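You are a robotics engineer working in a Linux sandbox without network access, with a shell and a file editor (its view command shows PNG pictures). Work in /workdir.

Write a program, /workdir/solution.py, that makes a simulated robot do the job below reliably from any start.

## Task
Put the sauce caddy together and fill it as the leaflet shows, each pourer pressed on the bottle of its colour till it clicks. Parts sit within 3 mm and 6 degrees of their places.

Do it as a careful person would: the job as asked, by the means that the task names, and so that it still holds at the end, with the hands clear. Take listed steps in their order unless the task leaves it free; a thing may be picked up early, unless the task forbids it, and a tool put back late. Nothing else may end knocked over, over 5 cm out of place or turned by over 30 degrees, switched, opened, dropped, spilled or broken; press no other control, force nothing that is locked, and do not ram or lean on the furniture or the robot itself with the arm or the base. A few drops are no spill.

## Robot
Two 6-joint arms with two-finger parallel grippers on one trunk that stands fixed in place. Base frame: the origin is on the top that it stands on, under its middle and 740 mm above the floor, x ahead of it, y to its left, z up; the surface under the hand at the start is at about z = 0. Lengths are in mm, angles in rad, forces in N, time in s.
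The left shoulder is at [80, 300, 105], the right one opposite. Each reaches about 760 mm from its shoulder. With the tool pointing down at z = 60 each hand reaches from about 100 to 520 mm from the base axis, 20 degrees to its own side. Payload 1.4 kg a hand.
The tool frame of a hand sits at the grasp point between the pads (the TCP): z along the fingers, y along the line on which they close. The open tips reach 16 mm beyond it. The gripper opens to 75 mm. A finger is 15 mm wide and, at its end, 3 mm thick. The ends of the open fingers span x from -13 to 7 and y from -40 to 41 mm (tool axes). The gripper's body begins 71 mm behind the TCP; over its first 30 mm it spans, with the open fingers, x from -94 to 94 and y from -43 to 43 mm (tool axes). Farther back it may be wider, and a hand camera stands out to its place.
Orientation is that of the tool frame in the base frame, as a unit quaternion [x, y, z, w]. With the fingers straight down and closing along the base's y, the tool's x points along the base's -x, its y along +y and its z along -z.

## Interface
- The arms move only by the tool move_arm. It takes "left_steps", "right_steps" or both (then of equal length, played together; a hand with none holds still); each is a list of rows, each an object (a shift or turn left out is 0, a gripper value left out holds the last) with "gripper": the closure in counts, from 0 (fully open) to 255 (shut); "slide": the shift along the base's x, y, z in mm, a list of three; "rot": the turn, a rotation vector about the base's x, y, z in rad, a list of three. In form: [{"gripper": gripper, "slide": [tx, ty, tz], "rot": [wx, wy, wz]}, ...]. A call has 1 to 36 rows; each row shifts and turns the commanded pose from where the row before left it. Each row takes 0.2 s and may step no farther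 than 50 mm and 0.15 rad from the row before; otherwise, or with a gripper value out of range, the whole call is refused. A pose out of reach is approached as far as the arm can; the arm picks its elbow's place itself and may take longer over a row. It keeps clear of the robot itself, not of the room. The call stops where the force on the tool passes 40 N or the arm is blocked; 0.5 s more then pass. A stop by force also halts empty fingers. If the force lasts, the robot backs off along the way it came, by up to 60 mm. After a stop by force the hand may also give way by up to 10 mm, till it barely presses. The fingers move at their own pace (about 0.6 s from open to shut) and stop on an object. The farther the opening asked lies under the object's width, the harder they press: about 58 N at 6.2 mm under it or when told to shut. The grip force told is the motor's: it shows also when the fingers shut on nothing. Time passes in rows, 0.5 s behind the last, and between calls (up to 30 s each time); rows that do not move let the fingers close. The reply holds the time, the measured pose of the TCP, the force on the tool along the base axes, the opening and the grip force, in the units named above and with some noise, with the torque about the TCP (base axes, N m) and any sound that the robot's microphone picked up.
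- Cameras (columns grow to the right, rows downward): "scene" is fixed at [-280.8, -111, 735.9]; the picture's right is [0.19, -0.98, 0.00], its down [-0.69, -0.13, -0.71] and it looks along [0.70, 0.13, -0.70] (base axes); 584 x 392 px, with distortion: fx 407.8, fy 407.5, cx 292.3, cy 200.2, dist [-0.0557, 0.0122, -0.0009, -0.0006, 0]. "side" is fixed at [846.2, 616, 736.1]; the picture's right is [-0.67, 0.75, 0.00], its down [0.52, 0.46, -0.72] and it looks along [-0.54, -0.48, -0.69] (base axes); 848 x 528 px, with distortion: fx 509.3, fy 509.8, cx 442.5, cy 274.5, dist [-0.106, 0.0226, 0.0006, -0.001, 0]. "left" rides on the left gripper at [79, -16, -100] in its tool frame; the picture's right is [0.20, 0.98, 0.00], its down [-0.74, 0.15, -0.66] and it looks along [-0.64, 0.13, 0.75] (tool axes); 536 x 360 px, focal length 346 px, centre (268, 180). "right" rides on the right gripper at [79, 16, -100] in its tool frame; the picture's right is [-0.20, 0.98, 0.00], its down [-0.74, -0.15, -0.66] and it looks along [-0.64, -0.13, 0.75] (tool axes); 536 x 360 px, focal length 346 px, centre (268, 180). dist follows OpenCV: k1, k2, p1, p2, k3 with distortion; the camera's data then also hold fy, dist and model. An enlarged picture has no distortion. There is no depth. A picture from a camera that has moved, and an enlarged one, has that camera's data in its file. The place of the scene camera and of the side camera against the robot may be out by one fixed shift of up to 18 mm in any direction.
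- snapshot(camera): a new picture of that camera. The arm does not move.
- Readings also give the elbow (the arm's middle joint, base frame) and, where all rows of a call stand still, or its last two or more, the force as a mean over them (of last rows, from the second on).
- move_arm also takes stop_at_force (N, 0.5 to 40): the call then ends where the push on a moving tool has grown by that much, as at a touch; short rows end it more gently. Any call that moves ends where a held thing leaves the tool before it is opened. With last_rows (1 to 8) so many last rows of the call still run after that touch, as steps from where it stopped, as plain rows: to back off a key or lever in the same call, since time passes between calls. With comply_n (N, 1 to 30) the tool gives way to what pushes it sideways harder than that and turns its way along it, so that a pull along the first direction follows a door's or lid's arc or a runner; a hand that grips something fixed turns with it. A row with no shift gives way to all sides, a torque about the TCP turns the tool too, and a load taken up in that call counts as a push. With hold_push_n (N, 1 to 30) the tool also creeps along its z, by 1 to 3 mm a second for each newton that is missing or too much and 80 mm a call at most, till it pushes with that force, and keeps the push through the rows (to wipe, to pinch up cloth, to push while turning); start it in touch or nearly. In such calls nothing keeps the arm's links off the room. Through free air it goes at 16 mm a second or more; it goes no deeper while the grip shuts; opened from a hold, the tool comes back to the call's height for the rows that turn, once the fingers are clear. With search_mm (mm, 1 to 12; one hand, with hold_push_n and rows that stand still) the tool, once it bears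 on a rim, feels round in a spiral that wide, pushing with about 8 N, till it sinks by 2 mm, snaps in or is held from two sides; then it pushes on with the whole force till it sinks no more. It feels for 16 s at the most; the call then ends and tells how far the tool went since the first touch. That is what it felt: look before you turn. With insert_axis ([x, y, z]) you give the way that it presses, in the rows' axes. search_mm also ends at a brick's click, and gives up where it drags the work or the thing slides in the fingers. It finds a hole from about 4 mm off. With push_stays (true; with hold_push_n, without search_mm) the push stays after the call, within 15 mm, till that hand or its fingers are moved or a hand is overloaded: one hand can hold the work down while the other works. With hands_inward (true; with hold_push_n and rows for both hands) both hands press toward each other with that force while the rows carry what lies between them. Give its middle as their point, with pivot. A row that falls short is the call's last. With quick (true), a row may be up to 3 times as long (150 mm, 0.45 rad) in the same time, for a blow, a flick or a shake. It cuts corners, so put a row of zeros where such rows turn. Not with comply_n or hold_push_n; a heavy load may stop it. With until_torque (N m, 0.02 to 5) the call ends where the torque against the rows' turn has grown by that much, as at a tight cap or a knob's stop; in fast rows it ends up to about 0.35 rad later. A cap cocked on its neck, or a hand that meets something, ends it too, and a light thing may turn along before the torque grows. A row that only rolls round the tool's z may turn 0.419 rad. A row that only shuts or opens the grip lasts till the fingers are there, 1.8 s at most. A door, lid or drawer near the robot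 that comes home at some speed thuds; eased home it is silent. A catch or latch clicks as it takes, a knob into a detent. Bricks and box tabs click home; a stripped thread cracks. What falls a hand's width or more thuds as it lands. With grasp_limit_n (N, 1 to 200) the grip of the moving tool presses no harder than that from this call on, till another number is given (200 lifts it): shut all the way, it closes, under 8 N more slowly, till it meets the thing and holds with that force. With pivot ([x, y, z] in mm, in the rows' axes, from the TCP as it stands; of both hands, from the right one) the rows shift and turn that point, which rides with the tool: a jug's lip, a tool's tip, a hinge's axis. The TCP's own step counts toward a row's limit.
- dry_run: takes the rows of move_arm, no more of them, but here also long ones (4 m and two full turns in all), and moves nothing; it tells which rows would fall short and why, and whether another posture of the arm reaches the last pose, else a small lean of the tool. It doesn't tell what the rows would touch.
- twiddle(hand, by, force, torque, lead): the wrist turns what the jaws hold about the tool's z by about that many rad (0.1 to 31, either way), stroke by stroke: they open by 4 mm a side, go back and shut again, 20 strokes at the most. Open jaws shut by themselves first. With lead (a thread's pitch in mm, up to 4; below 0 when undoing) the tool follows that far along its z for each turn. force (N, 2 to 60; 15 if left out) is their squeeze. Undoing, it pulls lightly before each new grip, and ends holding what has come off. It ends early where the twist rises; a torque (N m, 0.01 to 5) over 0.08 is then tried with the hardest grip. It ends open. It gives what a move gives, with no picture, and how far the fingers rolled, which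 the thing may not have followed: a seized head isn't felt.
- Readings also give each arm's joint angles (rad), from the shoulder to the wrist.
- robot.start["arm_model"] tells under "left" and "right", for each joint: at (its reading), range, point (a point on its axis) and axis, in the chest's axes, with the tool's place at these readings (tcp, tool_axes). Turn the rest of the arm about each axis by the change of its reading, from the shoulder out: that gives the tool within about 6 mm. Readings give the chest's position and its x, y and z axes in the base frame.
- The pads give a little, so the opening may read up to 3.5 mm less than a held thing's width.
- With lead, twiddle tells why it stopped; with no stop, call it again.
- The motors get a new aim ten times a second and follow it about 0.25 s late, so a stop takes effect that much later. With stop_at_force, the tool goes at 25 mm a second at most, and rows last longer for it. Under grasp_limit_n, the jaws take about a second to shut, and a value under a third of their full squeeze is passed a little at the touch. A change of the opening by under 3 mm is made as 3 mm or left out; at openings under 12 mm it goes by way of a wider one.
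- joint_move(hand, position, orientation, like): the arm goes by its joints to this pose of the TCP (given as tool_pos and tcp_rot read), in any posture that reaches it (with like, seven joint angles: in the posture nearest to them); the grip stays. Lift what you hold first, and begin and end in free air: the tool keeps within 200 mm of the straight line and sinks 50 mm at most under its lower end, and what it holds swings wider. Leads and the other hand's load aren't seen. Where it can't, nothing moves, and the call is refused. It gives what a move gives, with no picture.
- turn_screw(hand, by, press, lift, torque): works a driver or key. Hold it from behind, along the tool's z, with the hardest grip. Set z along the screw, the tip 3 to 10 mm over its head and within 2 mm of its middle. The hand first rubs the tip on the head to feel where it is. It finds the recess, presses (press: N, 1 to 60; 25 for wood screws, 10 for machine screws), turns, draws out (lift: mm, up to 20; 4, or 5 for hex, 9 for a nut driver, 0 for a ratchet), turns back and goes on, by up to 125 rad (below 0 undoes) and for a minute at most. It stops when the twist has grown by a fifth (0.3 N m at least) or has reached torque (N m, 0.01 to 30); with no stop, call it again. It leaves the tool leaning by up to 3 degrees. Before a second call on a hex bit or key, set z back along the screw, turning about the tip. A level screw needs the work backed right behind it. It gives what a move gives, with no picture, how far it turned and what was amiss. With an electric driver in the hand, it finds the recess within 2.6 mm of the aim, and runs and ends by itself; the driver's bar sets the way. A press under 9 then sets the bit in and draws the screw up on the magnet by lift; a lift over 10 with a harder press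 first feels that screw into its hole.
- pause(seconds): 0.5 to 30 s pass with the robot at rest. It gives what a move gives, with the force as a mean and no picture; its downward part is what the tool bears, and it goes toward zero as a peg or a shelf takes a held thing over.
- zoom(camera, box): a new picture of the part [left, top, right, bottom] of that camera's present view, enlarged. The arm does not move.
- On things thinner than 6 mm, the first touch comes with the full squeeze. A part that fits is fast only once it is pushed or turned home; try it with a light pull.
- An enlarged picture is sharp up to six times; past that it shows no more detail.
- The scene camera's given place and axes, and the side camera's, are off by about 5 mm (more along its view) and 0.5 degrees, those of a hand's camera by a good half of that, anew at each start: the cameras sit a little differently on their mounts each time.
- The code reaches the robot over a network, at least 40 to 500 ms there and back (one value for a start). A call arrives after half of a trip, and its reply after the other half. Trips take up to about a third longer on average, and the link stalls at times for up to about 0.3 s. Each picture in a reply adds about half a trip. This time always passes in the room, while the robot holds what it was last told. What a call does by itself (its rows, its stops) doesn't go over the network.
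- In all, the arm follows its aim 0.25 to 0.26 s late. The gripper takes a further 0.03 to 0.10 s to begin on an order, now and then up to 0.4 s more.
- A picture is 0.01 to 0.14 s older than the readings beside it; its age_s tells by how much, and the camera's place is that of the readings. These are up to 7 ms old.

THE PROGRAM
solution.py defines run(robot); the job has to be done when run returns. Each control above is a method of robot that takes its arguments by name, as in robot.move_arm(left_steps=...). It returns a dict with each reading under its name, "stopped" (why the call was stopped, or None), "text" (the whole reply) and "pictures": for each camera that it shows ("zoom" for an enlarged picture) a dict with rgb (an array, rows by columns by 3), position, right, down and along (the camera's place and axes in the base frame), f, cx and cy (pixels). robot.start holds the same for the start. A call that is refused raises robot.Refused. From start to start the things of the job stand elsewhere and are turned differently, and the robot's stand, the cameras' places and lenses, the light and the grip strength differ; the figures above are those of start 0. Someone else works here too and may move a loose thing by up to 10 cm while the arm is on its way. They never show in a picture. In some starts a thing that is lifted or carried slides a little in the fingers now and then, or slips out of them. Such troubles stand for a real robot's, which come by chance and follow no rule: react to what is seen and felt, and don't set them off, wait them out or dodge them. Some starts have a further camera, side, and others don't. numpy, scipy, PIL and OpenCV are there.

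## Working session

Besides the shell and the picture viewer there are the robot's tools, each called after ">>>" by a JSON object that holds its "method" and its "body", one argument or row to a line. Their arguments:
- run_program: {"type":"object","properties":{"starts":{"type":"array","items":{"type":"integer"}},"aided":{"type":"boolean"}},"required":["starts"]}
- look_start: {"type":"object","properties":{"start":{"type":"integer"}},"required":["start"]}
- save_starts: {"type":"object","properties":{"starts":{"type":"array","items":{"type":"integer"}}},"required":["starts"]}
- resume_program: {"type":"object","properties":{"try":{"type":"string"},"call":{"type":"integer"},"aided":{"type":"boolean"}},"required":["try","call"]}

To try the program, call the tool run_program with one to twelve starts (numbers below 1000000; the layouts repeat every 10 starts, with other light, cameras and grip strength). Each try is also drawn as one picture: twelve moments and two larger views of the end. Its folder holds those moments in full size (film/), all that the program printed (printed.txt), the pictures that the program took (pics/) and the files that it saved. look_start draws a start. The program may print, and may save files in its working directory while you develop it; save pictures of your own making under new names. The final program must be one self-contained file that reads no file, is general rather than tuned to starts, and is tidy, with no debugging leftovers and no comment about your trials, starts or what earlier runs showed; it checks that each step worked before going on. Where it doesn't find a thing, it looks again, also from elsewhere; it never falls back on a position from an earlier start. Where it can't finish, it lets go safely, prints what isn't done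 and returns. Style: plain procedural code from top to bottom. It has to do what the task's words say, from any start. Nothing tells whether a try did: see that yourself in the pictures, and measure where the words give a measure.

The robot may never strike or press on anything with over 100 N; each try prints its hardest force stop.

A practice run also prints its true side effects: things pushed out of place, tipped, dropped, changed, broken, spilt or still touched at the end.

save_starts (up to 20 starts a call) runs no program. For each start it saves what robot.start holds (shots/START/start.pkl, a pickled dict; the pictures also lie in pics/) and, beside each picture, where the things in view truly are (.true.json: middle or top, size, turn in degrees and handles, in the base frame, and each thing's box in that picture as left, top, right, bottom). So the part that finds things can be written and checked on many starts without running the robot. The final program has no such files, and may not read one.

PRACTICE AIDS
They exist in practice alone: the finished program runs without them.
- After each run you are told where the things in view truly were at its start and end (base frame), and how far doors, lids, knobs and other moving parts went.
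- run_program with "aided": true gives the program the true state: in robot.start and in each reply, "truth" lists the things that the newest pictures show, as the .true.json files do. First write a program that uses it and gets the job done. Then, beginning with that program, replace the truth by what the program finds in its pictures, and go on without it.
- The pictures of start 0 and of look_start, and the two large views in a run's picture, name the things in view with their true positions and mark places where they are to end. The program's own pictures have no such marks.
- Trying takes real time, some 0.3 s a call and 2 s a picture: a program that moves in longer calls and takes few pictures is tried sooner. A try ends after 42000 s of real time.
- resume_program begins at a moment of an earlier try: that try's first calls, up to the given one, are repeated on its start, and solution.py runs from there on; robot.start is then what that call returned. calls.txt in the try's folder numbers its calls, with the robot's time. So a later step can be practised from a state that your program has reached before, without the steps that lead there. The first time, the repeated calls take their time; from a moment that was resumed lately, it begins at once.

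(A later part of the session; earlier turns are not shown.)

```bash
cd /workdir; cat src/i_skills.py src/g_survey.py
```

```text
# ------------------------------------------------------------------ checking things

def unsettle(name, factor=1.0):
    """Allow for a thing having shifted unseen, in the ways that what it rests on leaves free."""
    carrier, pose = rests_on[name], belief[name]
    if carrier in SIDE:
        doubt(name, factor * sigmas((0.6, 0.1, 0.6), (0.1, 0.7, 0.1)), inv(pose))
    elif name in BOARDS:
        doubt(name, factor * sigmas((0.7, 0.2, 0.4), (0.5, 0.4, 0.2)))
    elif carrier in BOTTLES:
        doubt(name, factor * sigmas(0.4, (0.7, 0.7, 0)) * (name not in rig["clicked"]))
    else:
        doubt(name, factor * on_table(1, 0.5 if name not in SMALL else 1.5 * (lean(pose) > 1), pose))


def check(name, pictures):
    """Whether a thing is about where it is believed to be; None if the pictures can't tell.

    While it fits poorly it is given ever more leeway, and the best fit is kept.
    """
    before = remember()
    best = (0.0, before)
    for level, factor in enumerate((0.2, 1.5, 5, 12)):
        recall(before)
        unsettle(name, factor)
        share = confirm(name, pictures)
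        if share is None:
            return None
        if share - 0.04 * level > max(best[0], FITS - 0.02):
            best = (share - 0.04 * level, remember())
        if best[0] > FITS_WELL - 0.04 * level:
            break
    recall(best[1])
    return bool(best[0] > 0)


def look(hand, names, thorough=False):
    """Check things with a hand's camera, and with the others too if need be. True if none of them is amiss."""
    pictures = [take_picture(hand)]
    if thorough:
        pictures += close_ups(names) + ([] if is_parked(OTHER[hand]) else [take_picture(OTHER[hand])])
    amiss = set()
    for name in names:
        verdict = check(name, pictures)
        if not verdict and not thorough:
            verdict = check(name, pictures + close_ups([name]))
        if verdict is False:
            amiss.add(name)
    rig["doubtful"] |= amiss
    return not amiss



def closer_view(hand, name):
    """A picture of a thing from near by."""
    return view_of(hand, apply(pose_of(name), MODELS[name]["skin"]), 170, 380, 30)


# ------------------------------------------------------------------ handling things

def take_hold(name, hand, grasp):
    """Close a hand on a thing; the grasp is the tool's pose in the thing's frame."""
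    carrier, width = rests_on[name], width_at(name, grasp)
    park(OTHER[hand])
    set_opening(hand, width + spare_for(name))
    need(travel(hand, solve(hand, backed_off(name, carrier, pose_of(name) @ grasp))[0]), f"no way to the {name}")
    unsettle(name)
    names = [other for other in (carrier, name) if other in MODELS]
    need(look(hand, names, name in BOARDS or carrier in SIDE), f"the {name} is not where it was")
    slide_to(hand, backed_off(name, carrier, pose_of(name) @ grasp))
    reached = slide_to(hand, pose_of(name) @ grasp, 5, stop_at_force=12)
    if reached:
        settle(hand, pose_of(name) @ grasp, 0.6)
        if width != MODELS[name]["grip"]:  # for a board's edges the fingertips go down to what it lies on
            slide_to(hand, pose_of(name) @ grasp @ shift(0, 0, 9), 1.5, stop_at_force=6)
        set_opening(hand, 0, grasp_limit_n=40 if name in BOTTLES + POTS else 200)
    else:
        shun(hand)
    say('gripped', name, 'width', arms[hand]['opening'], 'force', rig['reply'][hand + '_grasp_force'])
    if not (reached and width - 5 < arms[hand]["opening"] < width + 3):
        rig["doubtful"].add(name)
        let_go(name, hand, width)
        raise Setback(f"the fingers missed the {name}")


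def let_go(name, hand, width):
    set_opening(hand, width + spare_for(name))
    slide_to(hand, backed_off(name, rests_on[name], pose_of(hand)), 8)


def grasp_thing(name, hand, grasp):
    """Take hold of a thing so that it moves with the hand from now on."""
    take_hold(name, hand, grasp)
    off = to_step(inv(pose_of(hand)) @ pose_of(name) @ grasp) * (1, 0, 1, 0, 1, 0)
    put(name, hand, from_step(off) @ inv(grasp), sigmas(0.55, 0.35))


def pick_up(name, hand, tool, height):
    """Take a thing with the tool at this pose, and lift it."""
    grasp_thing(name, hand, inv(pose_of(name)) @ tool)
    need(slide_to(hand, shift(0, 0, height) @ pose_of(hand), 6), f"the {name} did not come up")


def hand_over(name):
    """Pass a held thing to the other hand, which takes it so that it can set it upright."""
    giver, hold = rests_on[name], inv(belief[name])
    cost, pose, grasp = best_handover(name, giver, hold)
    need(cost < np.inf, f"the {name} can't be set down as it is held")
    say('plan handover', name, giver, 'cost %.1f tilts %.0f %.0f' % (cost, 180 - np.degrees(lean(hold)), 180 - np.degrees(lean(grasp))), pose[:3, 3], hand_gaps(name, giver, hold, grasp[None]))
    need(travel(giver, solve(giver, pose @ hold)[0]), f"no way for the {name}")
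    unsettle(name, 2)
    grasp_thing(name, OTHER[giver], grasp)
    let_go(name, giver, width_at(name, hold))
    park(giver)


def tool_over(name, carrier, place, height, aside=(0, 0)):
    """The pose of the tool that has the thing in it this high above a place on a carrier."""
    return shift(*aside, height) @ pose_of(carrier) @ place @ inv(belief[name])


def height_over(name, carrier, place):
    return pose_of(name)[2, 3] - (pose_of(carrier) @ place)[2, 3]


def steady(name, carrier, place, height, tries=5, aside=(0, 0)):
    """Trim the command until the foot of a held thing is right above its place. Gives what is left, in tolerances."""
    skin, tolerance = MODELS[name]["skin"], 0.4 if name in BOARDS else 0.5 if name in POURERS else 0.7
    foot = apply(belief[name], skin[skin[:, 2] == 0])
    return settle(rests_on[name], tool_over(name, carrier, place, height, aside), tolerance, foot, tries) / tolerance


def line_up(name, carrier, place, height, aside=(0, 0), looks=4):
    """Hold a thing above its place, and correct until the cameras see it there."""
    hand, names = rests_on[name], keys_of(carrier)[::-1] + [name] + carried_by(name)
    for other in names:
        unsettle(other, 1 if other == name else 0.5)
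    for attempt in range(looks):
        need(look(hand, names, carrier is not None), f"the {name} or its place is not where it was")
        if attempt and steady(name, carrier, place, height, 0, aside) < 1.5:
            return
        need(slide_to(hand, tool_over(name, carrier, place, height, aside), 5), f"the {name} met something")
        steady(name, carrier, place, height, 5, aside)


def feel_down(name, carrier, place, heights, aside, limit):
    """Lower a held thing step by step, keeping it over its place. False once the push on it has grown by the limit."""
    hand, pushes = rests_on[name], []
    for height in heights:
        trim(hand, np.array([0.5, 0.5, 0, 0.5, 0.5, 0.5]))
        moved = slide_to(hand, tool_over(name, carrier, place, height, aside), rest=2)
        pushes.append(arms[hand]["force"][2])
        relative(' feel', name, carrier, place)
        if not moved or pushes[-1] > max(0, pushes[0]) + limit:
            return False
    return True


def lead_in(name, carrier, place):
    """Carry a thing to its place and lower it till it is a few mm short of its seat.

    Where it comes to bear on a rim, it is lifted and tried again a little to the side.
    """
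    hand, clear, snug = rests_on[name], clear_height(carrier), name in BOARDS or carrier in BOTTLES
    outwards = pose_of("caddy")[:2, 1] * (0 if carrier is None or name in BOARDS else -8 if name in POTS else 8)
    need(travel(hand, solve(hand, tool_over(name, carrier, place, clear + 14, outwards))[0]), f"no way for the {name}")
    for attempt in range(12):
        play = (0.6 if name in BOARDS else 0.85) * np.sqrt(max(attempt - 1, 0))
        aside = play * np.array([np.cos(2.4 * attempt), np.sin(2.4 * attempt)])
        line_up(name, carrier, place, clear + 6, aside, 3 if snug else 1)
        relative('lined', name, carrier, place)
        if not snug or feel_down(name, carrier, place, clear + np.arange(4, -6.5, -1.3), aside, 3.5 + 0.2 * attempt):
            slide_to(hand, tool_over(name, carrier, place, 4, aside), 5, stop_at_force=7)
        relative('lowered', name, carrier, place)
        if height_over(name, carrier, place) < 7:
            return
        slide_to(hand, tool_over(name, carrier, place, clear + 8, aside), 5)
        if attempt % 3 == 0:
            closer_view(OTHER[hand], name)
    raise Setback(f"the {name} does not go in")


def press_on(hand):
    """Press a held pourer straight down till it clicks, and ease off the way it came. True if it clicked."""
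    arm = arms[hand]
    start, aims = arm["read"], [arm["aim"]]
    while "snap" not in rig["sounds"] and arm["force"][2] < 35 and len(aims) < 30:
        stray = between(arm["read"], start) * (0.5, 0.5, 0, 0.6, 0.6, 0.6)
        aims.append(stepped(arm["aim"], stray - (0, 0, 2 if arm["force"][2] < 28 else 1, 0, 0, 0)))
        moved = send(hand, 3 * aims[-1:])
        relative('press %d' % len(aims), held_by(hand), *PLACES[held_by(hand)])
        if not moved:
            return "snap" in rig["sounds"]
    send(hand, aims[-2::-1] + 2 * aims[:1])
    return "snap" in rig["sounds"]


def set_down(name, carrier, place):
    """Lower a held thing the last few mm onto its seat, let go, and see that it stays."""
    hand = rests_on[name]
    if carrier == "caddy" and name not in BOARDS:
        slide_to(hand, tool_over(name, carrier, place, 2.5), 3, stop_at_force=6)
        line_up(name, carrier, place, 2.5, looks=1)
        slide_to(hand, tool_over(name, carrier, place, 0.5), 2, stop_at_force=6)
        steady(name, carrier, place, 0.5)
    else:
        slide_to(hand, tool_over(name, carrier, place, -1.5 if name in BOARDS else -0.7), 2, stop_at_force=6)
    relative('seated', name, carrier, place)
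    off = to_step(inv(pose_of(carrier) @ place) @ pose_of(name))
    put(name, carrier, place if name in BOARDS else place @ shift(*off[:2], 0), np.zeros(6))
    for other in keys_of(name):
        unsettle(other, 0.5 if other == "caddy" else 1)
    let_go(name, hand, arms[hand]["opening"] + 1)
    need(look(hand, keys_of(name)[::-1] + carried_by(name), carrier is not None), f"the {name} did not stay")
    relative('placed', name, carrier, place)


def nearest_turn(name, carrier, place):
    """A place for a round thing, turned as the thing now is."""
    return place @ rot(Z, heading(inv(pose_of(carrier) @ place) @ pose_of(name)))


def fasten(name, bottle, place):
    """Click a held pourer onto its bottle; then lift the bottle a little by it and set it in the middle of its cell."""
    hand = rests_on[name]
    if not press_on(hand):
        slide_to(hand, tool_over(name, bottle, place, 25), 4)
        unsettle(bottle, 3)
        raise Setback(f"the {name} did not click")
    rig["clicked"].add(name)
    put(bottle, hand, belief[name] @ inv(PLACES[name][1]), sigmas((0.7, 0.7, 0.7), (0.7, 0.7, 0)))
    put(name, bottle, PLACES[name][1], sigmas(0.2, 0.2))
    set_down(bottle, "caddy", nearest_turn(bottle, *PLACES[bottle]))


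def leaving_costs(name, carrier, place):
    """What it costs to leave a held thing at a place on a carrier, for each of its like-looking turns."""
    hand = rests_on[name]
    costs, ways = grade_at(hand, name, carrier, pose_of(carrier) @ place, SPARE_TO_LET_GO, (), inv(belief[name])[None])
    return costs[:, 0] + arm_work(solve(hand, ways[:, 0, 0])[0], true_angles(hand, arms[hand])[None])[:, 0]


def deliver(name, carrier, place):
    """Bring the thing in a hand to a place on a carrier, turned as suits the arm best."""
    costs = leaving_costs(name, carrier, place)
    need(costs.min() < np.inf, f"the {name} can't be set down as it is held")
    place = place @ MODELS[name]["turns"][costs.argmin()]
    rig["sounds"] = ""
    lead_in(name, carrier, place)
    if carrier in BOTTLES:
        fasten(name, carrier, place)
    else:
        set_down(name, carrier, place)


def transfer(name, carrier, place):
    """Bring a thing to a place on a carrier. One that only stands off the middle of its cell is barely lifted."""
    cost, hand, take, _ = best_transfer(name, carrier, place)
    need(cost < np.inf, f"the {name} is out of reach")
    say('plan', name, hand, 'cost %.1f tilt %.0f' % (cost, 180 - np.degrees(lean(take[0]))))
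    in_its_cell = name in SMALL and carrier == rests_on[name] == "caddy" and length((place - belief[name])[:3, 3]) < 10
    pick_up(name, hand, take[0], 2.5 if in_its_cell else clear_height(rests_on[name]) + 10)
    if in_its_cell:
        set_down(name, carrier, nearest_turn(name, carrier, place))
    else:
        deliver(name, carrier, place)


def put_aside(name, keep_out=()):
    spot = best_stopover(name, keep_out)[1]
    need(spot is not None, f"no room for the {name}")
    transfer(name, None, spot)


def hand_points(hand, ways, opening):
    """The low points of an arm on its ways."""
    points = arm_balls(hand, solve(hand, ways)[0].reshape(-1, 6), hand_balls(hand, opening))[0].reshape(-1, 3)
    return points[points[:, 2] < 150]


def drag(name, goal):
    """Slide the caddy or the holder over the table, after clearing its way."""
    cost, hand, grasp, others = best_drag(name, goal)
    need(cost < np.inf, f"the {name} can't be moved")
    poses, passed = swept(name, goal)
    say('plan drag', name, hand, 'cost %.1f' % cost, others, between(pose_of(name), goal) * [1, 1, 1, 57, 57, 57])
    for other in others:
        put_aside(other, np.vstack([passed, hand_points(hand, poses @ grasp, 30)]))
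    take_hold(name, hand, grasp)
    grip = inv(pose_of(name)) @ pose_of(hand)
    arrived = all(slide_to(hand, shift(0, 0, 1) @ pose @ grip, 8) for pose in glide(pose_of(name), goal, 7)[1:])
    put(name, None, upright(pose_of(hand) @ inv(grip)), on_table(1.5, 1.5))
    let_go(name, hand, MODELS[name]["grip"])
    need(look(hand, [name], True) and arrived, f"the {name} did not follow")


# ------------------------------------------------------------------ finding everything

SMALL = BOTTLES + POURERS + POTS[::-1]
TILES = grid((40, 330, 620), (-170, 240), [30])


def over_the_table(height):
    """Where things that are not found may stand."""
    return box((-300, -600, 0), (900, 700, height))


def begin(robot):
    for record in (rig, arms, belief, rests_on):
        record.clear()
    shots = robot.start["pictures"]
    rig.update(robot=robot, shots=shots, fixed=[camera for camera in ("scene", "side") if camera in shots],
               eyes={camera: given_pose(shot) for camera, shot in shots.items()},
               casts={camera: np.median(tones(shot["rgb"])[..., :2], (0, 1)) for camera, shot in shots.items()},
               sounds="", clicked=set(), doubtful=set(), **{"last seen": {}})
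    for hand in SIDE:
        q = np.delete(robot.start[hand + "_joint angles"], 2)
        arms[hand] = dict(posture_of(hand, q, 0), **{"seen at": q, "stopped at": []})
    note(robot.start)
    for hand in SIDE:
        arms[hand]["aim"] = arms[hand]["read"]
        rig["eyes"][hand] = inv(arms[hand]["read"]) @ rig["eyes"][hand]
    forget()


def forget():
    """Know nothing of the table, and only roughly how the arms and cameras err."""
    rig["unknown"] = [over_the_table(100)]
    doubt_the_rig()
    for name in MODELS:
        put(name, None, NOWHERE, np.zeros(6))
    rack()


def draw_back(hand):
    """Leave the first pose up and towards the shoulder, where nothing can stand, and park."""
    tool = pose_of(hand)
    inwards = (60, 300 * SIDE[hand]) - tool[:2, 3]
    slide_to(hand, shift(*inwards * (1 - 210 / length(inwards)), 150 - tool[2, 3]) @ tool, 35)
    park(hand)


def overviews():
    pictures = [take_picture(camera, np.array([350.0, 0, 0]), 3000) for camera in rig["fixed"]]
    return [picture for picture in pictures if picture]


def tiles():
    pictures = [take_picture(camera, middle, 190) for camera in rig["fixed"] for middle in TILES]
    return [picture for picture in pictures if picture]


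def further_view(hand, pictures, near=None, radius=None):
    """A hand's picture of what the pictures show least of: of the whole table, or within a radius of a pose."""
    spots = TABLE[::23 if near is None else 5] + (0, 0, 20)
    reach = length(spots[:, :2] - (60, 300 * SIDE[hand]))
    spots = spots[(reach < 620) & (abs(spots[:, 1] - 50) < 370) & (spots[:, 0] > -100) if near is None
                  else length(spots[:, :2] - near[:2, 3]) < radius]
    spots = spots[np.min([distance(spots, solid) for solid in STAND + solids_of(rests_on)], 0) > 13]
    if not len(spots):
        return None
    looks = sum(in_sight(picture, spots) * (1.0 if picture["camera"] in SIDE else 0.4) for picture in pictures)
    return view_of(hand, spots[looks <= np.percentile(looks, 25)], 280 if near is None else 200, 480, 25, pictures)


def look_for(name, pictures):
    """Add views from near by of where a part that has gone missing most likely is."""
    spot, size = likeliest_spot(name, pictures), length(np.ptp(shell(name), axis=0)) / 2
    pictures += filter(None, [take_picture(camera, spot, size + 40) for camera in rig["fixed"]])
    for hand in ("left", "left", "right", "right"):
        points = spot + chance.normal(0, size / 3, (40, 3)) * (1, 1, 0.3)
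        pictures += filter(None, [view_of(hand, points, 150 + size, 400, 30, pictures)])


def find_all(names, pictures, views):
    """Search for those of the things that are lost, from more and more sides. Gives those not found."""
    for attempt in range(views + 1):
        missing = []
        for name in names:
            if is_lost(name) and rests_on[name] is None:
                strayed = name in PLACES and name in rig["last seen"]
                if strayed:
                    look_for(name, pictures)
                if not search(name, pictures, np.interp(attempt, (0, views), (0.69, 0.6) if strayed else (0.63, 0.56))):
                    missing.append(name)
        if not missing or attempt == views:
            return missing
        near = rig["last seen"].get(missing[0]) if attempt < views - 1 else None
        for hand in SIDE:
            pictures += filter(None, [further_view(hand, pictures, near, 120 + 60 * attempt)])


def calibrate():
    """Learn the errors of the arms and cameras from many views of the caddy; gives the pictures."""
    found = {name: pose_of(name) for name in ("caddy", "holder")}
    fixed, views = close_ups(["caddy"]) + close_ups(["holder"] + BOARDS), []
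    for hand in SIDE:
        for count in range(9):
            rim = apply(pose_of("caddy"), MODELS["caddy"]["edges"][0][::4])
            picture = view_of(hand, rim, *((330, 480) if count < 2 else (220, 430)), 35 if count < 2 else 20, views)
            if picture:
                views.append(picture)
                observe("caddy", picture)
    park("right")
    # One by one the views were good enough to steer by; now weigh them all together.
    doubt_the_rig()
    for name, pose in found.items():
        put(name, None, pose, on_table(20, 5))
    rack()
    for name in found:
        confirm(name, fixed)
    adjust(["caddy"], fixed + views, None)
    for spread in ((2.5, 1), (1, 0.4)):
        if label_side(fixed + views) < 0:
            put("caddy", None, pose_of("caddy") @ rot(Z, np.pi), on_table(20, 5))
        adjust([*found, *BOARDS], fixed + views, spread)
    shares = [observe(name, picture) for picture in fixed for name in ("caddy", "handle board")]
    say('AGREE', shares)
    need(sum(share is not None and share < FITS for share in shares) < 2, "the cameras disagree")
    return fixed + views


def survey():
    """Find every thing and calibrate the arms and cameras on them."""
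    for hand in SIDE:
        park(hand)
    forget()
    pictures = overviews()
    if not find_leaflet(pictures):
        need(find_leaflet(tiles() + [take_picture(hand) for hand in SIDE]), "the leaflet was not found")
    missing = find_all(["caddy", "holder"], pictures, 3)
    need(not missing, "not found: " + ", ".join(missing))
    pictures = calibrate() + tiles()
    place_leaflet(pose_of("leaflet"), pictures)
    for hand in ("right", "right", "left", "left"):
        pictures += filter(None, [further_view(hand, pictures)])
    missing = find_all(SMALL, pictures, 4)
    need(not missing, "not found: " + ", ".join(missing))
    rig["unknown"] = []
```

```bash
cd /workdir; sed -n 1,330p src/e_vision.py
```

```text
# ------------------------------------------------------------------ calling the robot

class Setback(Exception):
    """Something did not go as planned; the robot has to look again before it goes on."""


def need(condition, trouble):
    if not condition:
        raise Setback(trouble)


def call(control, **arguments):
    try:
        return getattr(rig["robot"], control)(**arguments)
    except rig["robot"].Refused as refusal:
        raise Setback(f"{control} was refused: {refusal}") from refusal


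# ------------------------------------------------------------------ seeing

FITS, FITS_WELL = 0.5, 0.75
FIT_FLOOR = np.diag(sigmas(0.25, 0.1) ** 2)
COMPASS = np.array([(np.cos(a), np.sin(a)) for a in np.arange(12) * np.pi / 6])
TABLE = grid(np.arange(-160, 840, 8), np.arange(-470, 620, 8), [0])


def given_pose(shot):
    T = shift(*shot["position"])
    T[:3, :3] = Rotation.from_matrix(np.array([shot["right"], shot["down"], shot["along"]]).T).as_matrix()
    return T


def tones(rgb):
    """Hue (two values) and brightness, as logarithms."""
    level = np.log(rgb.astype("f4") + 4)
    return np.stack([level[..., 0] - level[..., 1], level[..., 2] - level[..., 1], level.max(-1)], -1)


def planned_picture(camera, shot):
    return dict(camera=camera, f=shot["f"], centre=np.array([shot["cx"], shot["cy"]]) - 0.5,
                size=np.array(shot["rgb"].shape[1::-1]), arms={hand: dict(arms[hand]) for hand in SIDE})


def zoom_box(camera, point, radius):
    """The box that shows a ball about a point in a fixed camera, or None if it is out of view."""
    shot = rig["shots"][camera]
    size = np.array(shot["rgb"].shape[1::-1])
    p = apply(inv(rig["eyes"][camera] @ belief[camera]), point[None])[0]
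    flat = p[:2] / p[2]
    square, bend = flat @ flat, shot.get("dist", (0, 0))
    middle = (shot["cx"], shot["cy"]) + shot["f"] * flat * (1 + bend[0] * square + bend[1] * square ** 2)
    if p[2] < 100 or square > 1.5 or (middle < 0).any() or (middle > size).any():
        return None
    half = size / 2 * np.clip(2 * shot["f"] * radius / p[2] / size[1], 1 / 6, 1)
    middle = np.clip(middle, half, size - half)
    return np.r_[middle - half, middle + half].astype(int).tolist()


def take_picture(camera, point=None, radius=None):
    """A picture of a hand's camera, or of a fixed camera enlarged about a point."""
    if camera in SIDE:
        shot = call("snapshot", camera=camera)["pictures"][camera]
        note_angles(camera, angles_for(camera, given_pose(shot) @ inv(rig["eyes"][camera]))[0])
    else:
        frame = zoom_box(camera, point, radius)
        if frame is None:
            return None
        shot = call("zoom", camera=camera, box=frame)["pictures"]["zoom"]
    sample = tones(shot["rgb"][::6, ::6]).reshape(-1, 3) - np.r_[rig["casts"][camera], 0]
    grey = np.percentile(sample[length(sample[:, :2]) < max(0.15, length(sample[:, :2]).min() + 0.01), 2], 55)
    return dict(planned_picture(camera, shot), rgb=cv2.GaussianBlur(shot["rgb"], (0, 0), 0.9),
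                grey=np.r_[rig["casts"][camera], grey])


def project(picture, points):
    return points[..., :2] / np.maximum(points[..., 2:], 1) * picture["f"] + picture["centre"]


def in_frame(picture, pixels, border=3):
    return ((pixels > border) & (pixels < picture["size"] - 1 - border)).all(-1)


def in_sight(picture, points, ignore=()):
    """Which points lie in a picture with neither the robot nor a known thing before them."""
    camera = camera_pose(picture)
    eye, shown = camera[:3, 3], in_frame(picture, project(picture, apply(inv(camera), points)))
    if not shown.any():
        return shown
    rays = points[shown] - eye
    depth = length(rays)[:, None]
    clear = np.ones(len(rays), bool)
    for hand, posture in picture["arms"].items():
        centres, radii = arm_balls(hand, true_angles(hand, posture), hand_balls(hand, posture["opening"]))
        radii = radii + (1.5 if hand == picture["camera"] else 5)
        gaps = length(centres - eye)
        ahead = rays @ (centres - eye).T / depth
        hit = (gaps ** 2 - ahead ** 2 < radii ** 2) & (ahead > 0) & (ahead < depth) & (gaps > radii + 15)
        clear &= ~hit.any(1)
    for solid in STAND + solids_of([name for name in rests_on if name not in ignore], picture["arms"]):
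        offset, size = solid[0][:3, 3] - eye, length(solid[1])
        near = clear & (offset @ offset - (rays @ offset / depth[:, 0]) ** 2 < size ** 2)
        if near.any():
            clear[near] = ~shadowed(eye + rays[near], eye, solid)
    shown[shown] = clear
    return shown


def cell_of(picture, pixels):
    return np.moveaxis(np.clip(pixels + 0.5, 0, picture["size"] - 1).astype(int), -1, 0)


def tint(picture, pixels, colour):
    """How well the pixels have a colour, from 0 to 1."""
    column, row = cell_of(picture, pixels)
    tone = tones(picture["rgb"][row, column]) - picture["grey"]
    if colour in HUES:
        hue = np.array(HUES[colour])
        strength = tone[..., :2] @ hue / (hue @ hue)
        stray = length(tone[..., :2] - strength[..., None] * hue) / (0.05 + 0.09 * length(hue))
        return np.exp(-0.5 * (stray ** 2 + (np.log(np.maximum(strength, 0.01)) / 0.3) ** 2))
    level = (tone[..., 2] - 0.1) / 0.35 if colour == "white" else (-tone[..., 2] - 0.25) / 0.45
    return np.clip(level, 0, 1) * np.exp(-0.5 * (length(tone[..., :2]) / 0.15) ** 2)


def edge_maps(picture):
    """For each of six directions, how near each pixel is to an edge that runs across it, from 0 to 255."""
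    if "edges" not in picture:
        level = np.log(picture["rgb"].mean(-1, dtype="f4") + 20)
        slopes = np.stack([cv2.Sobel(level, -1, *order) for order in ((1, 0), (0, 1))], -1) / 4
        parts = abs(slopes @ COMPASS[:6].T.astype("f4"))
        across = np.maximum(parts - 1.5 * np.roll(parts, 3, -1), 0) ** 2
        strength = (255 * across / (across + 0.045 ** 2)).astype("u1")
        picture["edges"] = cv2.GaussianBlur(cv2.dilate(strength, np.ones((5, 5))), (0, 0), 2)
    return picture["edges"]


def contour_likeness(name, picture, poses):
    """How much of a thing's outline has edges along it, and not across it."""
    eyes = -(poses[:, None, :3, 3] @ poses[:, :3, :3])[:, 0]
    elevations = np.arcsin(eyes[:, 2] / length(eyes))
    points, directions = np.moveaxis(contours(name)[abs(elevations[:, None] - ELEVATIONS).argmin(1)], 1, 0)
    facing = poses @ rot(Z, np.arctan2(eyes[:, 1], eyes[:, 0]) * ("profile" in MODELS[name]))
    pixels = project(picture, apply(facing, points))
    tangents = project(picture, apply(facing, points + directions)) - pixels
    way = np.round(np.arctan2(tangents[..., 1], tangents[..., 0]) * 6 / np.pi).astype(int)
    column, row = cell_of(picture, pixels)
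    maps = edge_maps(picture)
    lengthwise, crosswise = maps[row, column, (way + 3) % 6] / 255, maps[row, column, way % 6] / 255
    return ((lengthwise - crosswise) * in_frame(picture, pixels)).mean(1)


def likeness(name, picture, poses, shown=slice(None), margin=0.3):
    """How much of a thing's colour there is within its outline and not round it; white is told by its contour."""
    model = MODELS[name]
    if model["colour"] == "white" and "profile" in model:
        return 2 * np.maximum(contour_likeness(name, picture, poses), 0) ** 2
    pixels = project(picture, apply(poses, model["paint"]))
    middle = pixels.mean(1, keepdims=True)
    reach = (pixels - middle) @ COMPASS.T
    rim = np.take_along_axis(pixels, reach.argmax(1)[..., None], 1)
    halo = rim + COMPASS * (2 + margin * reach.max(1).min(1))[:, None, None]
    shares = []
    for spots in ((middle + (1 - margin / 2) * (pixels - middle))[:, shown], halo):
        counted = in_frame(picture, spots)
        shares.append((tint(picture, spots, model["colour"]) * counted).sum(1) / (counted.sum(1) + 1))
    return shares[0] * (1 - shares[1]) ** (2 if "profile" in model else 1)


def roughly_aligned(name, picture, pose, spread):
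    """The pose, among those that are likely, at which a thing best covers its colour."""
    shown = in_sight(picture, apply(pose_of(name, picture["arms"]), MODELS[name]["paint"]), [name])
    root, best = np.linalg.cholesky(spread), np.zeros(6)
    for scale, margin in ((1.3, 0.3), (0.5, 0.1), (0.25, 0.03), (0.15, 0.03)):
        tries = best + scale * chance.normal(size=(400, 6))
        scores = likeness(name, picture, pose @ from_step(tries @ root.T), shown, margin) - 0.004 * (tries ** 2).sum(1)
        best = tries[np.argsort(-scores)[:6]].mean(0)
    return pose @ from_step(root @ best)


def edges_across(image, pixels, normals, reach):
    """The edges that lie within reach pixels across an outline: their offsets and their weights."""
    steps = np.arange(-reach - 2, reach + 3)
    strip = 0
    for aside in (-1.5, 0, 1.5):
        spots = pixels[:, None] + normals[:, None] * steps[:, None] + aside * normals[:, None, ::-1] * (1, -1)
        colours = cv2.remap(image, spots.astype("f4"), None, cv2.INTER_LINEAR, borderMode=cv2.BORDER_REPLICATE)
        strip = strip + colours / np.float32(3)
    change = strip[:, 2:] - strip[:, :-2]
    grey = change.mean(-1)
    size = np.sqrt(grey ** 2 + 2 * length(change - grey[..., None]) ** 2)
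    before, here, after = size[:, :-2], size[:, 1:-1], size[:, 2:]
    offsets = steps[2:-2] + np.clip(0.5 * (before - after) / np.minimum(before - 2 * here + after, -1e-6), -0.5, 0.5)
    contrast = here * ((here >= before) & (here > after)) / (strip[:, 2:-2].mean(-1) + 20)
    return offsets, contrast ** 2 / (contrast ** 2 + 0.06 ** 2)


def visible_outline(name, picture):
    """The part of a thing's outline that a picture should show, or None if that is too little."""
    pose = pose_of(name, picture["arms"])
    points, directions = outline(name, inv(seen_from(picture, name))[:3, 3])
    shown = in_sight(picture, apply(pose, points))
    return (points[shown], directions[shown]) if shown.sum() >= max(20, 0.15 * len(points)) else None


def fit_outline(name, picture, points, directions, spread):
    """Fit a thing's outline to the edges of a picture, from several first guesses.

    Gives its pose against the camera, the inverse covariance of that,
    and the share of the outline that lies on edges.
    """
    def geometry(T):
        inside = apply(T, points)
        pixels = project(picture, inside)
        tangents = project(picture, apply(T, points + 0.1 * directions)) - pixels
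        normals = tangents[:, ::-1] * (1, -1) / (length(tangents)[:, None] + 1e-9)
        pull = np.c_[normals, -(normals * inside[:, :2]).sum(1) / inside[:, 2]] * picture["f"] / inside[:, 2:]
        pull = pull @ T[:3, :3]
        return pixels, normals, np.c_[pull, np.cross(points, pull)]

    def descend(pose, widest):
        for width in np.r_[np.geomspace(max(widest, 1.5 * finest), finest, 5), finest]:
            pixels, normals, slopes = geometry(pose)
            offsets, strengths = edges_across(picture["rgb"], pixels, normals, int(2.5 * width + 2))
            strengths *= in_frame(picture, pixels)[:, None]
            step, drift = np.zeros(6), to_step(inv(expected) @ pose)
            for _ in range(3):
                claims = strengths * np.exp(-0.5 * ((offsets - (slopes @ step)[:, None]) / width) ** 2)
                support = claims.sum(1) / (claims.sum(1) + 0.15)
                targets = (claims * offsets).sum(1) / (claims.sum(1) + 1e-9)
                weighted = slopes.T * support * min(0.5, 60 / len(points)) / width ** 2
                step = np.linalg.solve(weighted @ slopes + prior, weighted @ targets - prior @ drift)
            pose = pose @ from_step(step)
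        drift = to_step(inv(expected) @ pose)
        return support.mean() - 0.002 * drift @ prior @ drift, drift, weighted @ slopes, support.mean()

    first = expected = seen_from(picture, name)
    pixel_mm = np.median(apply(expected, points)[:, 2]) / picture["f"]
    motion = geometry(expected)[2].T @ geometry(expected)[2] / len(points)  # pixels squared for a step
    blur, prior, finest = np.sqrt(np.trace(motion @ spread)), np.linalg.inv(3 * spread), np.hypot(0.8, 0.3 / pixel_mm)
    rough = blur > max(4, 2.5 / pixel_mm)
    if rough:
        first = roughly_aligned(name, picture, expected, spread)
    best = descend(first, 1.5 * min(blur, max(3, 3 / pixel_mm)))
    for _ in range(40 if rough else 4):
        if best[3] < (0.85 if rough else 0.82):
            size = chance.uniform(1, np.clip(blur * pixel_mm, 4, 6)) / pixel_mm
            jump = chance.multivariate_normal(np.zeros(6), np.linalg.inv(motion / size ** 2 + prior / 2))
            rival = descend(expected @ from_step(best[1] + jump), chance.uniform(1, 3) / pixel_mm)
            best = rival if rival[0] > best[0] else best
    _, drift, information, support = best
    unpulled = np.linalg.solve(information + 1e-2 * prior, prior @ drift)
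    return expected @ from_step(drift + unpulled), information, support


def fit_noise(name, picture, points):
    """The covariance that every fit has; a thing's distance shows only in its size."""
    middle = points.mean(0)
    depth = np.r_[0.15 * (middle - inv(seen_from(picture, name))[:3, 3]) / length(points - middle).mean(), 0, 0, 0]
    return FIT_FLOOR + np.outer(depth, depth)


def observe(name, picture):
    """Look for a thing where it is believed to be, and learn from it if it is there.

    Gives the share of its outline that fits, or None if the picture can't tell.
    """
    lines = picture and visible_outline(name, picture)
    if not lines:
        return None
    if picture["camera"] in SIDE:
        age_slack(picture["camera"], picture["arms"][picture["camera"]]["q"])
    slope = sensitivity(picture, name)
    spread = slope @ covariance @ slope.T + fit_noise(name, picture, lines[0])
    pose, information, support = fit_outline(name, picture, *lines, spread)
    miss = to_step(inv(seen_from(picture, name)) @ pose)
    weight = information @ np.linalg.inv(np.eye(6) + spread @ information)
    if miss @ weight @ miss > 30:
        return min(support, FITS - 0.15)
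    if support > FITS:
        absorb(slope, miss, weight)
    return support



def confirm(name, pictures):
    """How well the pictures that show most of a thing agree that it is where it is believed to be.

    Gives the share of its outline that fits; 0 if they don't agree, and then nothing is learnt; None if none can tell.
    """
    def detail(picture):
        lines = visible_outline(name, picture)
        return len(lines[0]) * min(picture["f"] / length(seen_from(picture, name)[:3, 3]), 2) if lines else 0

    before = remember()
    shares = [observe(name, picture) for picture in sorted(pictures, key=detail, reverse=True)[:8]]
    shares = [share for share in shares if share is not None]
    if not shares:
        return None
    if np.mean(shares + [FITS - 0.08]) > FITS:
        return np.mean(shares)
    recall(before)
    return 0.0


def adjust(names, pictures, spread):
    """Find the errors of the rig and the poses of these things anew, so that they agree with all the pictures at once.

    The spread is how far a thing may be from where a picture is now expected to show it, in mm and degrees.
    """
    for hand in SIDE:
        belief[hand, "slack"] = np.zeros(6)
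    sightings = []
    for picture in pictures:
        for name in names:
            lines = visible_outline(name, picture)
            if lines:
                slope = sensitivity(picture, name)
                leeway = np.diag(sigmas(*spread) ** 2) if spread else slope @ covariance @ slope.T + FIT_FLOOR
                pose, information, support = fit_outline(name, picture, *lines, leeway)
                if support > FITS + 0.1:
                    sightings.append((name, picture, pose, information))
    firm = np.flatnonzero(first_doubts > 0)
    slack = np.r_[tuple(SPAN[hand, "slack"] for hand in SIDE)]
    free = np.setdiff1d(firm, slack)
    for limit in (300, 60, 20, 10, 10):
        offset = np.zeros(len(covariance))
        for key, first in first_belief.items():
            offset[SPAN[key]] = belief[key] - first if first.ndim == 1 else to_step(inv(first) @ belief[key])
        total, pull = np.diag(1 / first_doubts[free] ** 2), -offset[free] / first_doubts[free] ** 2
        for name, picture, pose, information in sightings:
```

```bash
cd /workdir; cat src/dbg.py; cat dev/t41.py; cat dev/off.py; cat two.sh lg.sh ed.py
```

```text
# ---- DEBUG HOOKS
import pickle, time, traceback, sys, os
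cv2.setNumThreads(1)
np.set_printoptions(precision=1, suppress=True, linewidth=200)
_log = open('dbg.txt', 'w', buffering=1); _pics = []; _truth = {'now': [], 'all': {}}; _gap = {}
_T = {'red bottle': 'soy bottle', 'blue bottle': 'vinegar bottle', 'yellow bottle': 'oil bottle', 'holder': 'divider holder', 'first divider': 'divider', 'second divider': 'divider'}
def say(*a): print('%4.0f' % rig.get('reply', {}).get('time', 0), *a, file=_log)
def _mid(name, P): return apply(P, np.array([[0, 0, {'leaflet': 133, 'holder': 8.5, 'pepper shaker': 39}.get(name, MODELS[name].get('skin', np.zeros((1, 3)))[:, 2].max() / 2 + (0.75 if 'bottle' in name else 0))]]))[0]
def true_pose(name):
    c = [t for t in _truth['now'] if t['name'] == _T.get(name, name)]
    if not c or is_lost(name): return None
    P = pose_of(name); mid = _mid(name, P)
    t = min(c, key=lambda t: length(np.array(t['centre']) - mid))
    if 'divider' in name and len(c) == 1 and length(mid - t['centre']) > 35: return None
    return t, mid - t['centre'], (np.degrees(heading(P)) - t['yaw'] + 180) % 360 - 180
def relative(tag, name, carrier, place):
    ideal = _mid(name, pose_of(carrier) @ place); hand = rests_on[name] if rests_on[name] in SIDE else None
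    b = _mid(name, pose_of(name)) - ideal; r, c = true_pose(name), true_pose(carrier or 'caddy')
    say(tag, name, 'bel', b, 'lean %.1f' % np.degrees(lean(pose_of(name))), *(['true', b - r[1] + c[1], 'tilt', r[0]['tilt'], c[0]['tilt']] if r and c else []),
        *(['F', arms[hand]['force']] if hand else []), *(['bot', c[1] - true_pose('caddy')[1]] if 'pourer' in name and carrier and c and true_pose('caddy') else []))
def report(names=None):
    for n in names or rests_on:
        r = true_pose(n)
        if r: say('   truth', n, 'err', r[1], '' if 'profile' in MODELS[n] else 'yaw %.1f' % r[2], 'tilt', r[0]['tilt'])
def score():
    o = []; c = true_pose('caddy')
    if not c: return
    C = shift(*c[0]['centre'][:2], 0) @ rot(Z, heading(pose_of('caddy')) - np.radians(c[2]))
    for n in PLACES:
        r = true_pose(n)
        if r: o.append('%s %.1f' % (n[:3], length(_mid(n, C @ inv(pose_of('caddy')) @ final_pose(n)) - r[0]['centre'])) + ('/%d' % r[0]['tilt'] if r[0]['tilt'] else ''))
    say('SCORE', ' '.join(o))
_take = take_picture
def take_picture(camera, point=None, radius=None):
    p = _take(camera, point, radius)
    if p:
        p['id'] = len(_pics); _pics.append(0)
        pickle.dump(dict(p, rgb=cv2.imencode('.jpg', p['rgb'][:, :, ::-1], [1, 97, cv2.IMWRITE_JPEG_SAMPLING_FACTOR, 0x111111])[1], state=(belief, covariance.astype('f4'), rests_on), clicked=rig['clicked'], call=_calls[0], truth=_truth['now']), open('p%03d.pkl' % p['id'], 'wb'))
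    return p
_calls = [0]; _trace = open('trace.pkl', 'wb')
def restore(robot, run, i):
    d = '/workdir/runs/' + run
    class R: start = pickle.load(open(d + '/start.pkl', 'rb'))
    begin(R); rig.update(robot=robot, unknown=[]); p = pickle.load(open(d + '/p%03d.pkl' % i, 'rb'))
    b, c, ro = p['state']; belief.update(b); covariance[:] = c; rests_on.update(ro); rig['clicked'] = p['clicked']
    for h in SIDE: arms[h].update(p['arms'][h])
    pickle.dump(R.start, open('start.pkl', 'wb')); _truth['now'] = p['truth']; _gap['on'] = True
_fit = fit_outline; _last = {}
def fit_outline(name, picture, points, directions, spread):
    r = _fit(name, picture, points, directions, spread); e = seen_from(picture, name)
    miss = to_step(inv(e) @ r[0]); W = r[1] @ np.linalg.inv(np.eye(6) + spread @ r[1]); step = spread @ W @ miss
    _last.update(s=r[2], d=miss @ W @ miss, n=len(points), step=step * [1, 1, 1, 57.3, 57.3, 57.3], sig=np.sqrt(np.diag(spread))[:3], px=project(picture, apply(e @ from_step(step), points)), px0=project(picture, apply(e, points)))
    return r
_obs = observe; _marks = open('marks.pkl', 'wb')
def observe(name, picture):
    r = _obs(name, picture)
    if r is not None:
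        say('  obs', picture['id'], picture['camera'], name, 'OK' if r > FITS else 'NO', 'sup %.2f d2 %.0f n %d' % (_last['s'], _last['d'], _last['n']), 'step', _last['step'], 'sig', _last['sig'])
        pickle.dump((picture['id'], name, r > FITS, _last['px'].astype('f4'), _last['px0'].astype('f2')), _marks); _marks.flush()
    return r
_note = note
def note(reply):
    _note(reply)
    if _gap.get('on'):
        for n in rests_on:
            r = n != 'leaflet' and true_pose(n)
            if r:
                if n in _gap and length(r[1] - _gap[n]) > 5 and not any(f.name == 'drag' for f in traceback.extract_stack()): say('JUMP', n, _gap[n] - r[1], 'on', rests_on[n], 'at', r[0]['centre'], 'tilt', r[0]['tilt'])
                _gap[n] = r[1]
    if reply.get('stopped'): say('STOPPED', reply['stopped'].replace('the force on the tool changed by as much as was asked; the commanded pose now lies on the row\'s line, as far along as the tool got','touch'))
    for k in reply:
        if not any(w in k for w in ('left_', 'right_', 'time', 'text', 'pictures', 'stopped', 'truth', 'joints allow', 'chest', 'arm_model')): say('KEY', k, reply[k])
def _wrap(n):
    f = globals()[n]
    def g(*a, **k):
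        t = time.process_time(); say('>', n, *[x for x in a if isinstance(x, str)]); r = f(*a, **k)
        say('<', n, r if isinstance(r, (bool, float, str, np.floating)) or r is None else '', 'cpu %.1f' % (time.process_time() - t))
        if n in ('search', 'drag') : report([x for x in a if isinstance(x, str) and x in rests_on][:2])
        if n == 'survey': pickle.dump((belief, covariance, rests_on, arms), open('survey.pkl', 'wb')); say('CALLS', _calls[0]); _gap['on'] = True
        return r
    globals()[n] = g
for _n in 'find_leaflet search calibrate survey travel view_of pick_up set_down lead_in drag put_aside put_down press_on still_there lose choose_caddy_pose choose_holder_pose recover inspect'.split():
    if _n in globals(): _wrap(_n)
_S = int(os.getcwd().split('start')[-1]) if 'start' in os.getcwd() else -1
class _Robot:
    def __init__(s, r):
        s.r = r; s.start = dict(r.start); s.Refused = r.Refused
        if _S in globals().get('NO_SIDE', ()): s.start['pictures'] = {k: v for k, v in r.start['pictures'].items() if k != 'side'}
    def __getattr__(s, n):
        def f(**k):
            reply = getattr(s.r, n)(**k); _calls[0] += 1
            if 'truth' in reply: _truth['now'] = reply['truth']
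            if n == 'move_arm':
                pickle.dump((_calls[0], [f.name for f in traceback.extract_stack()[-6:-1]], k, {a: b for a, b in reply.items() if a not in ('pictures', 'text')}), _trace); _trace.flush()
            return reply
        return f
_run = run
def run(robot):
    _truth['now'] = robot.start.get('truth', []); robot = _Robot(robot)
    pickle.dump({k: v for k, v in robot.start.items()}, open('start.pkl', 'wb'))
    try: _run(robot)
    except Exception: say(traceback.format_exc()); print(traceback.format_exc()[-90:])
    if _truth['now']: robot.snapshot(camera='scene'); score()
    report(); say('cpu %.0f' % time.process_time())
    for h in SIDE: say(h, *['%s %s' % (e, np.degrees(belief[h, e]).round(2).tolist()) for e in JOINT_ERRORS], 'eye', to_step(belief[h, 'eye']) * [1, 1, 1, 57, 57, 57])
    for k in ('stand', 'scene', 'side'): say(k, to_step(belief[k]) * [1, 1, 1, 57, 57, 57])
    pickle.dump((belief, covariance, rests_on, rig['eyes']), open('end.pkl', 'wb'))
from off import *
import os,sys
E={};TT={}
for d in sorted(glob.glob('/workdir/runs/'+(sys.argv[1] if len(sys.argv)>1 else '0[12][0-9]')+'_start*')):
    if not os.path.exists(d+'/end.pkl') or 'filled' not in open(d+'/printed.txt').read(): continue
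    run=d.split('/')[-1]; last=int(sorted(glob.glob(d+'/p[0-9]*.pkl'))[-1][-7:-4]); load(run,last); tr=pic(d,last)['truth']
    b,c,ro,_=pickle.load(open(d+'/end.pkl','rb')); belief.update(b); rests_on.update(ro); covariance[:]=c
    T={t['name']:t for t in tr}
    if 'caddy' not in T: continue
    # heading: belief is steadier than the rounded truth
    hb=np.degrees(heading(pose_of('caddy'))); C=shift(*T['caddy']['centre'][:2],0)@rot(Z,np.radians(T['caddy']['yaw'])); o=[]
    for n in BOTTLES+POTS:
        if TN.get(n,n) not in T: continue
        t=apply(inv(C),np.array([T[TN.get(n,n)]['centre']],float))[0,:2]; e=belief[n][:2,3]-t; E.setdefault(n,[]).append(e); TT.setdefault(n,[]).append(t-PLACES[n][1][:2,3]); o.append('%4.1f,%4.1f'%tuple(e))
    print(run,len(rig['fixed']),' | '.join(o),'sig',np.sqrt(np.diag(covariance)[SPAN['chilli pot']][:2]))
for n in E: e=np.array(E[n]); t=np.array(TT[n]); print(n,'belief-true mean',e.mean(0),'sd',e.std(0),' true off mean',t.mean(0),'sd',t.std(0),'max %.1f'%length(t).max())
# offline replay helpers
import pickle,glob,re,cv2,numpy as np,lib
from lib import *
np.set_printoptions(precision=2,suppress=True,linewidth=200)
TN={'red bottle': 'soy bottle', 'blue bottle': 'vinegar bottle', 'yellow bottle': 'oil bottle', 'holder': 'divider holder', 'first divider': 'divider', 'second divider': 'divider'}
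class R: pass
def pic(d,i):
    p=pickle.load(open(d+'/p%03d.pkl'%i,'rb')); p['rgb']=np.ascontiguousarray(cv2.imdecode(p['rgb'],1)[:,:,::-1]); return p
def load(run,i):
    d=glob.glob('/workdir/runs/'+run)[0]; r=R(); r.start=pickle.load(open(d+'/start.pkl','rb')); begin(r)
    p=pic(d,i); b,c,ro=p['state']; belief.update(b); covariance[:]=c; rests_on.update(ro)
    for h in SIDE: arms[h].update(p['arms'][h])
    return d
def truth(s,name):
    for f in glob.glob('/workdir/shots/%d/pics/*.true.json'%(s%10))+glob.glob('/workdir/shots/%d/pics/*.true.json'%(s%10+10)):
        import json; j=json.load(open(f)); j=j if isinstance(j,list) else j.get('things',j)
        for t in j:
            if t['name']==TN.get(name,name): return np.array(t['centre'],float)
def survey_pics(run):
    d=glob.glob('/workdir/runs/'+run)[0]; t=open(d+'/dbg.txt').read()
    n=int(re.search(r'try (\d+) ',t[t.index('> search red bottle'):]).group(1)); f=int(re.search(r'obs (\d+) ',t[t.index('> calibrate'):]).group(1))
    load(run,n); forget('red bottle'); return [pic(d,i) for i in range(f-2*len(rig['fixed']),n)]
def truth_all(s):
    import json; out=[]
    for f in glob.glob('/workdir/shots/%d/pics/*.true.json'%(s%10))+glob.glob('/workdir/shots/%d/pics/*.true.json'%(s%10+10)):
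        j=json.load(open(f)); out+=j if isinstance(j,list) else j.get('things',j)
    return {t['name']:t for t in out}
def world(s):
    r=R(); r.start=pickle.load(open('/workdir/shots/%d/start.pkl'%s,'rb')); begin(r); rig['unknown']=[]; T=truth_all(s)
    for h in SIDE:
        for e in JOINT_ERRORS: belief[h,e]=np.zeros(6)
        arms[h].update(posture_of(h,PARKED[h],0))
    for n in ['leaflet','caddy','holder']+SMALL:
        t=T[TN.get(n,n)]; P=shift(*t['centre'][:2],0)@rot(Z,np.radians(t['yaw'])); put(n,None,P,on_table(1))
    for b,p in IN_HOLDER.items(): put(b,'holder',p,on_table(1))
def ps(P): return '(%.0f,%.0f,%.0f)'%(P[0,3],P[1,3],np.degrees(heading(P)))
def trace(run):
    f=open(glob.glob('/workdir/runs/'+run)[0]+'/trace.pkl','rb'); out=[]
    try:
        while True: out.append(pickle.load(f))
    except Exception: return out
#!/bin/bash
# two.sh script [args]: run halves 0 and 1 in parallel
cd /workdir/dev; s=$1; shift
OMP_NUM_THREADS=1 python3 $s 0 "$@" > /tmp/a.txt 2>&1 & OMP_NUM_THREADS=1 python3 $s 1 "$@" > /tmp/b.txt 2>&1; wait; cat /tmp/a.txt /tmp/b.txt
#!/bin/bash
# lg.sh run [pattern] : log after the survey, without observations
sed -n '/< survey/,$p' /workdir/runs/$1/dbg.txt | grep -vE "  obs |[<>] (travel|view_of|line_up)|< (pick_up|set_down)|^ *File|\^\^|offset" | grep -E "${2:-.}" | sed 's/  */ /g' | cut -c1-${W:-150}
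import os
os.chdir('/workdir/src')
def sub(f,a,b):
    s=open(f).read(); assert s.count(a)==1,(f,a[:60],s.count(a)); open(f,'w').write(s.replace(a,b))
def func(f,name,new):
    import re
    s=open(f).read(); m=re.search(r'^def '+name+r'\(.*?(?=^\S)',s+'#',re.S|re.M); assert m,name
    open(f,'w').write(s[:m.start()]+(new.rstrip('\n')+'\n\n\n' if new else '')+s[m.end():])
```

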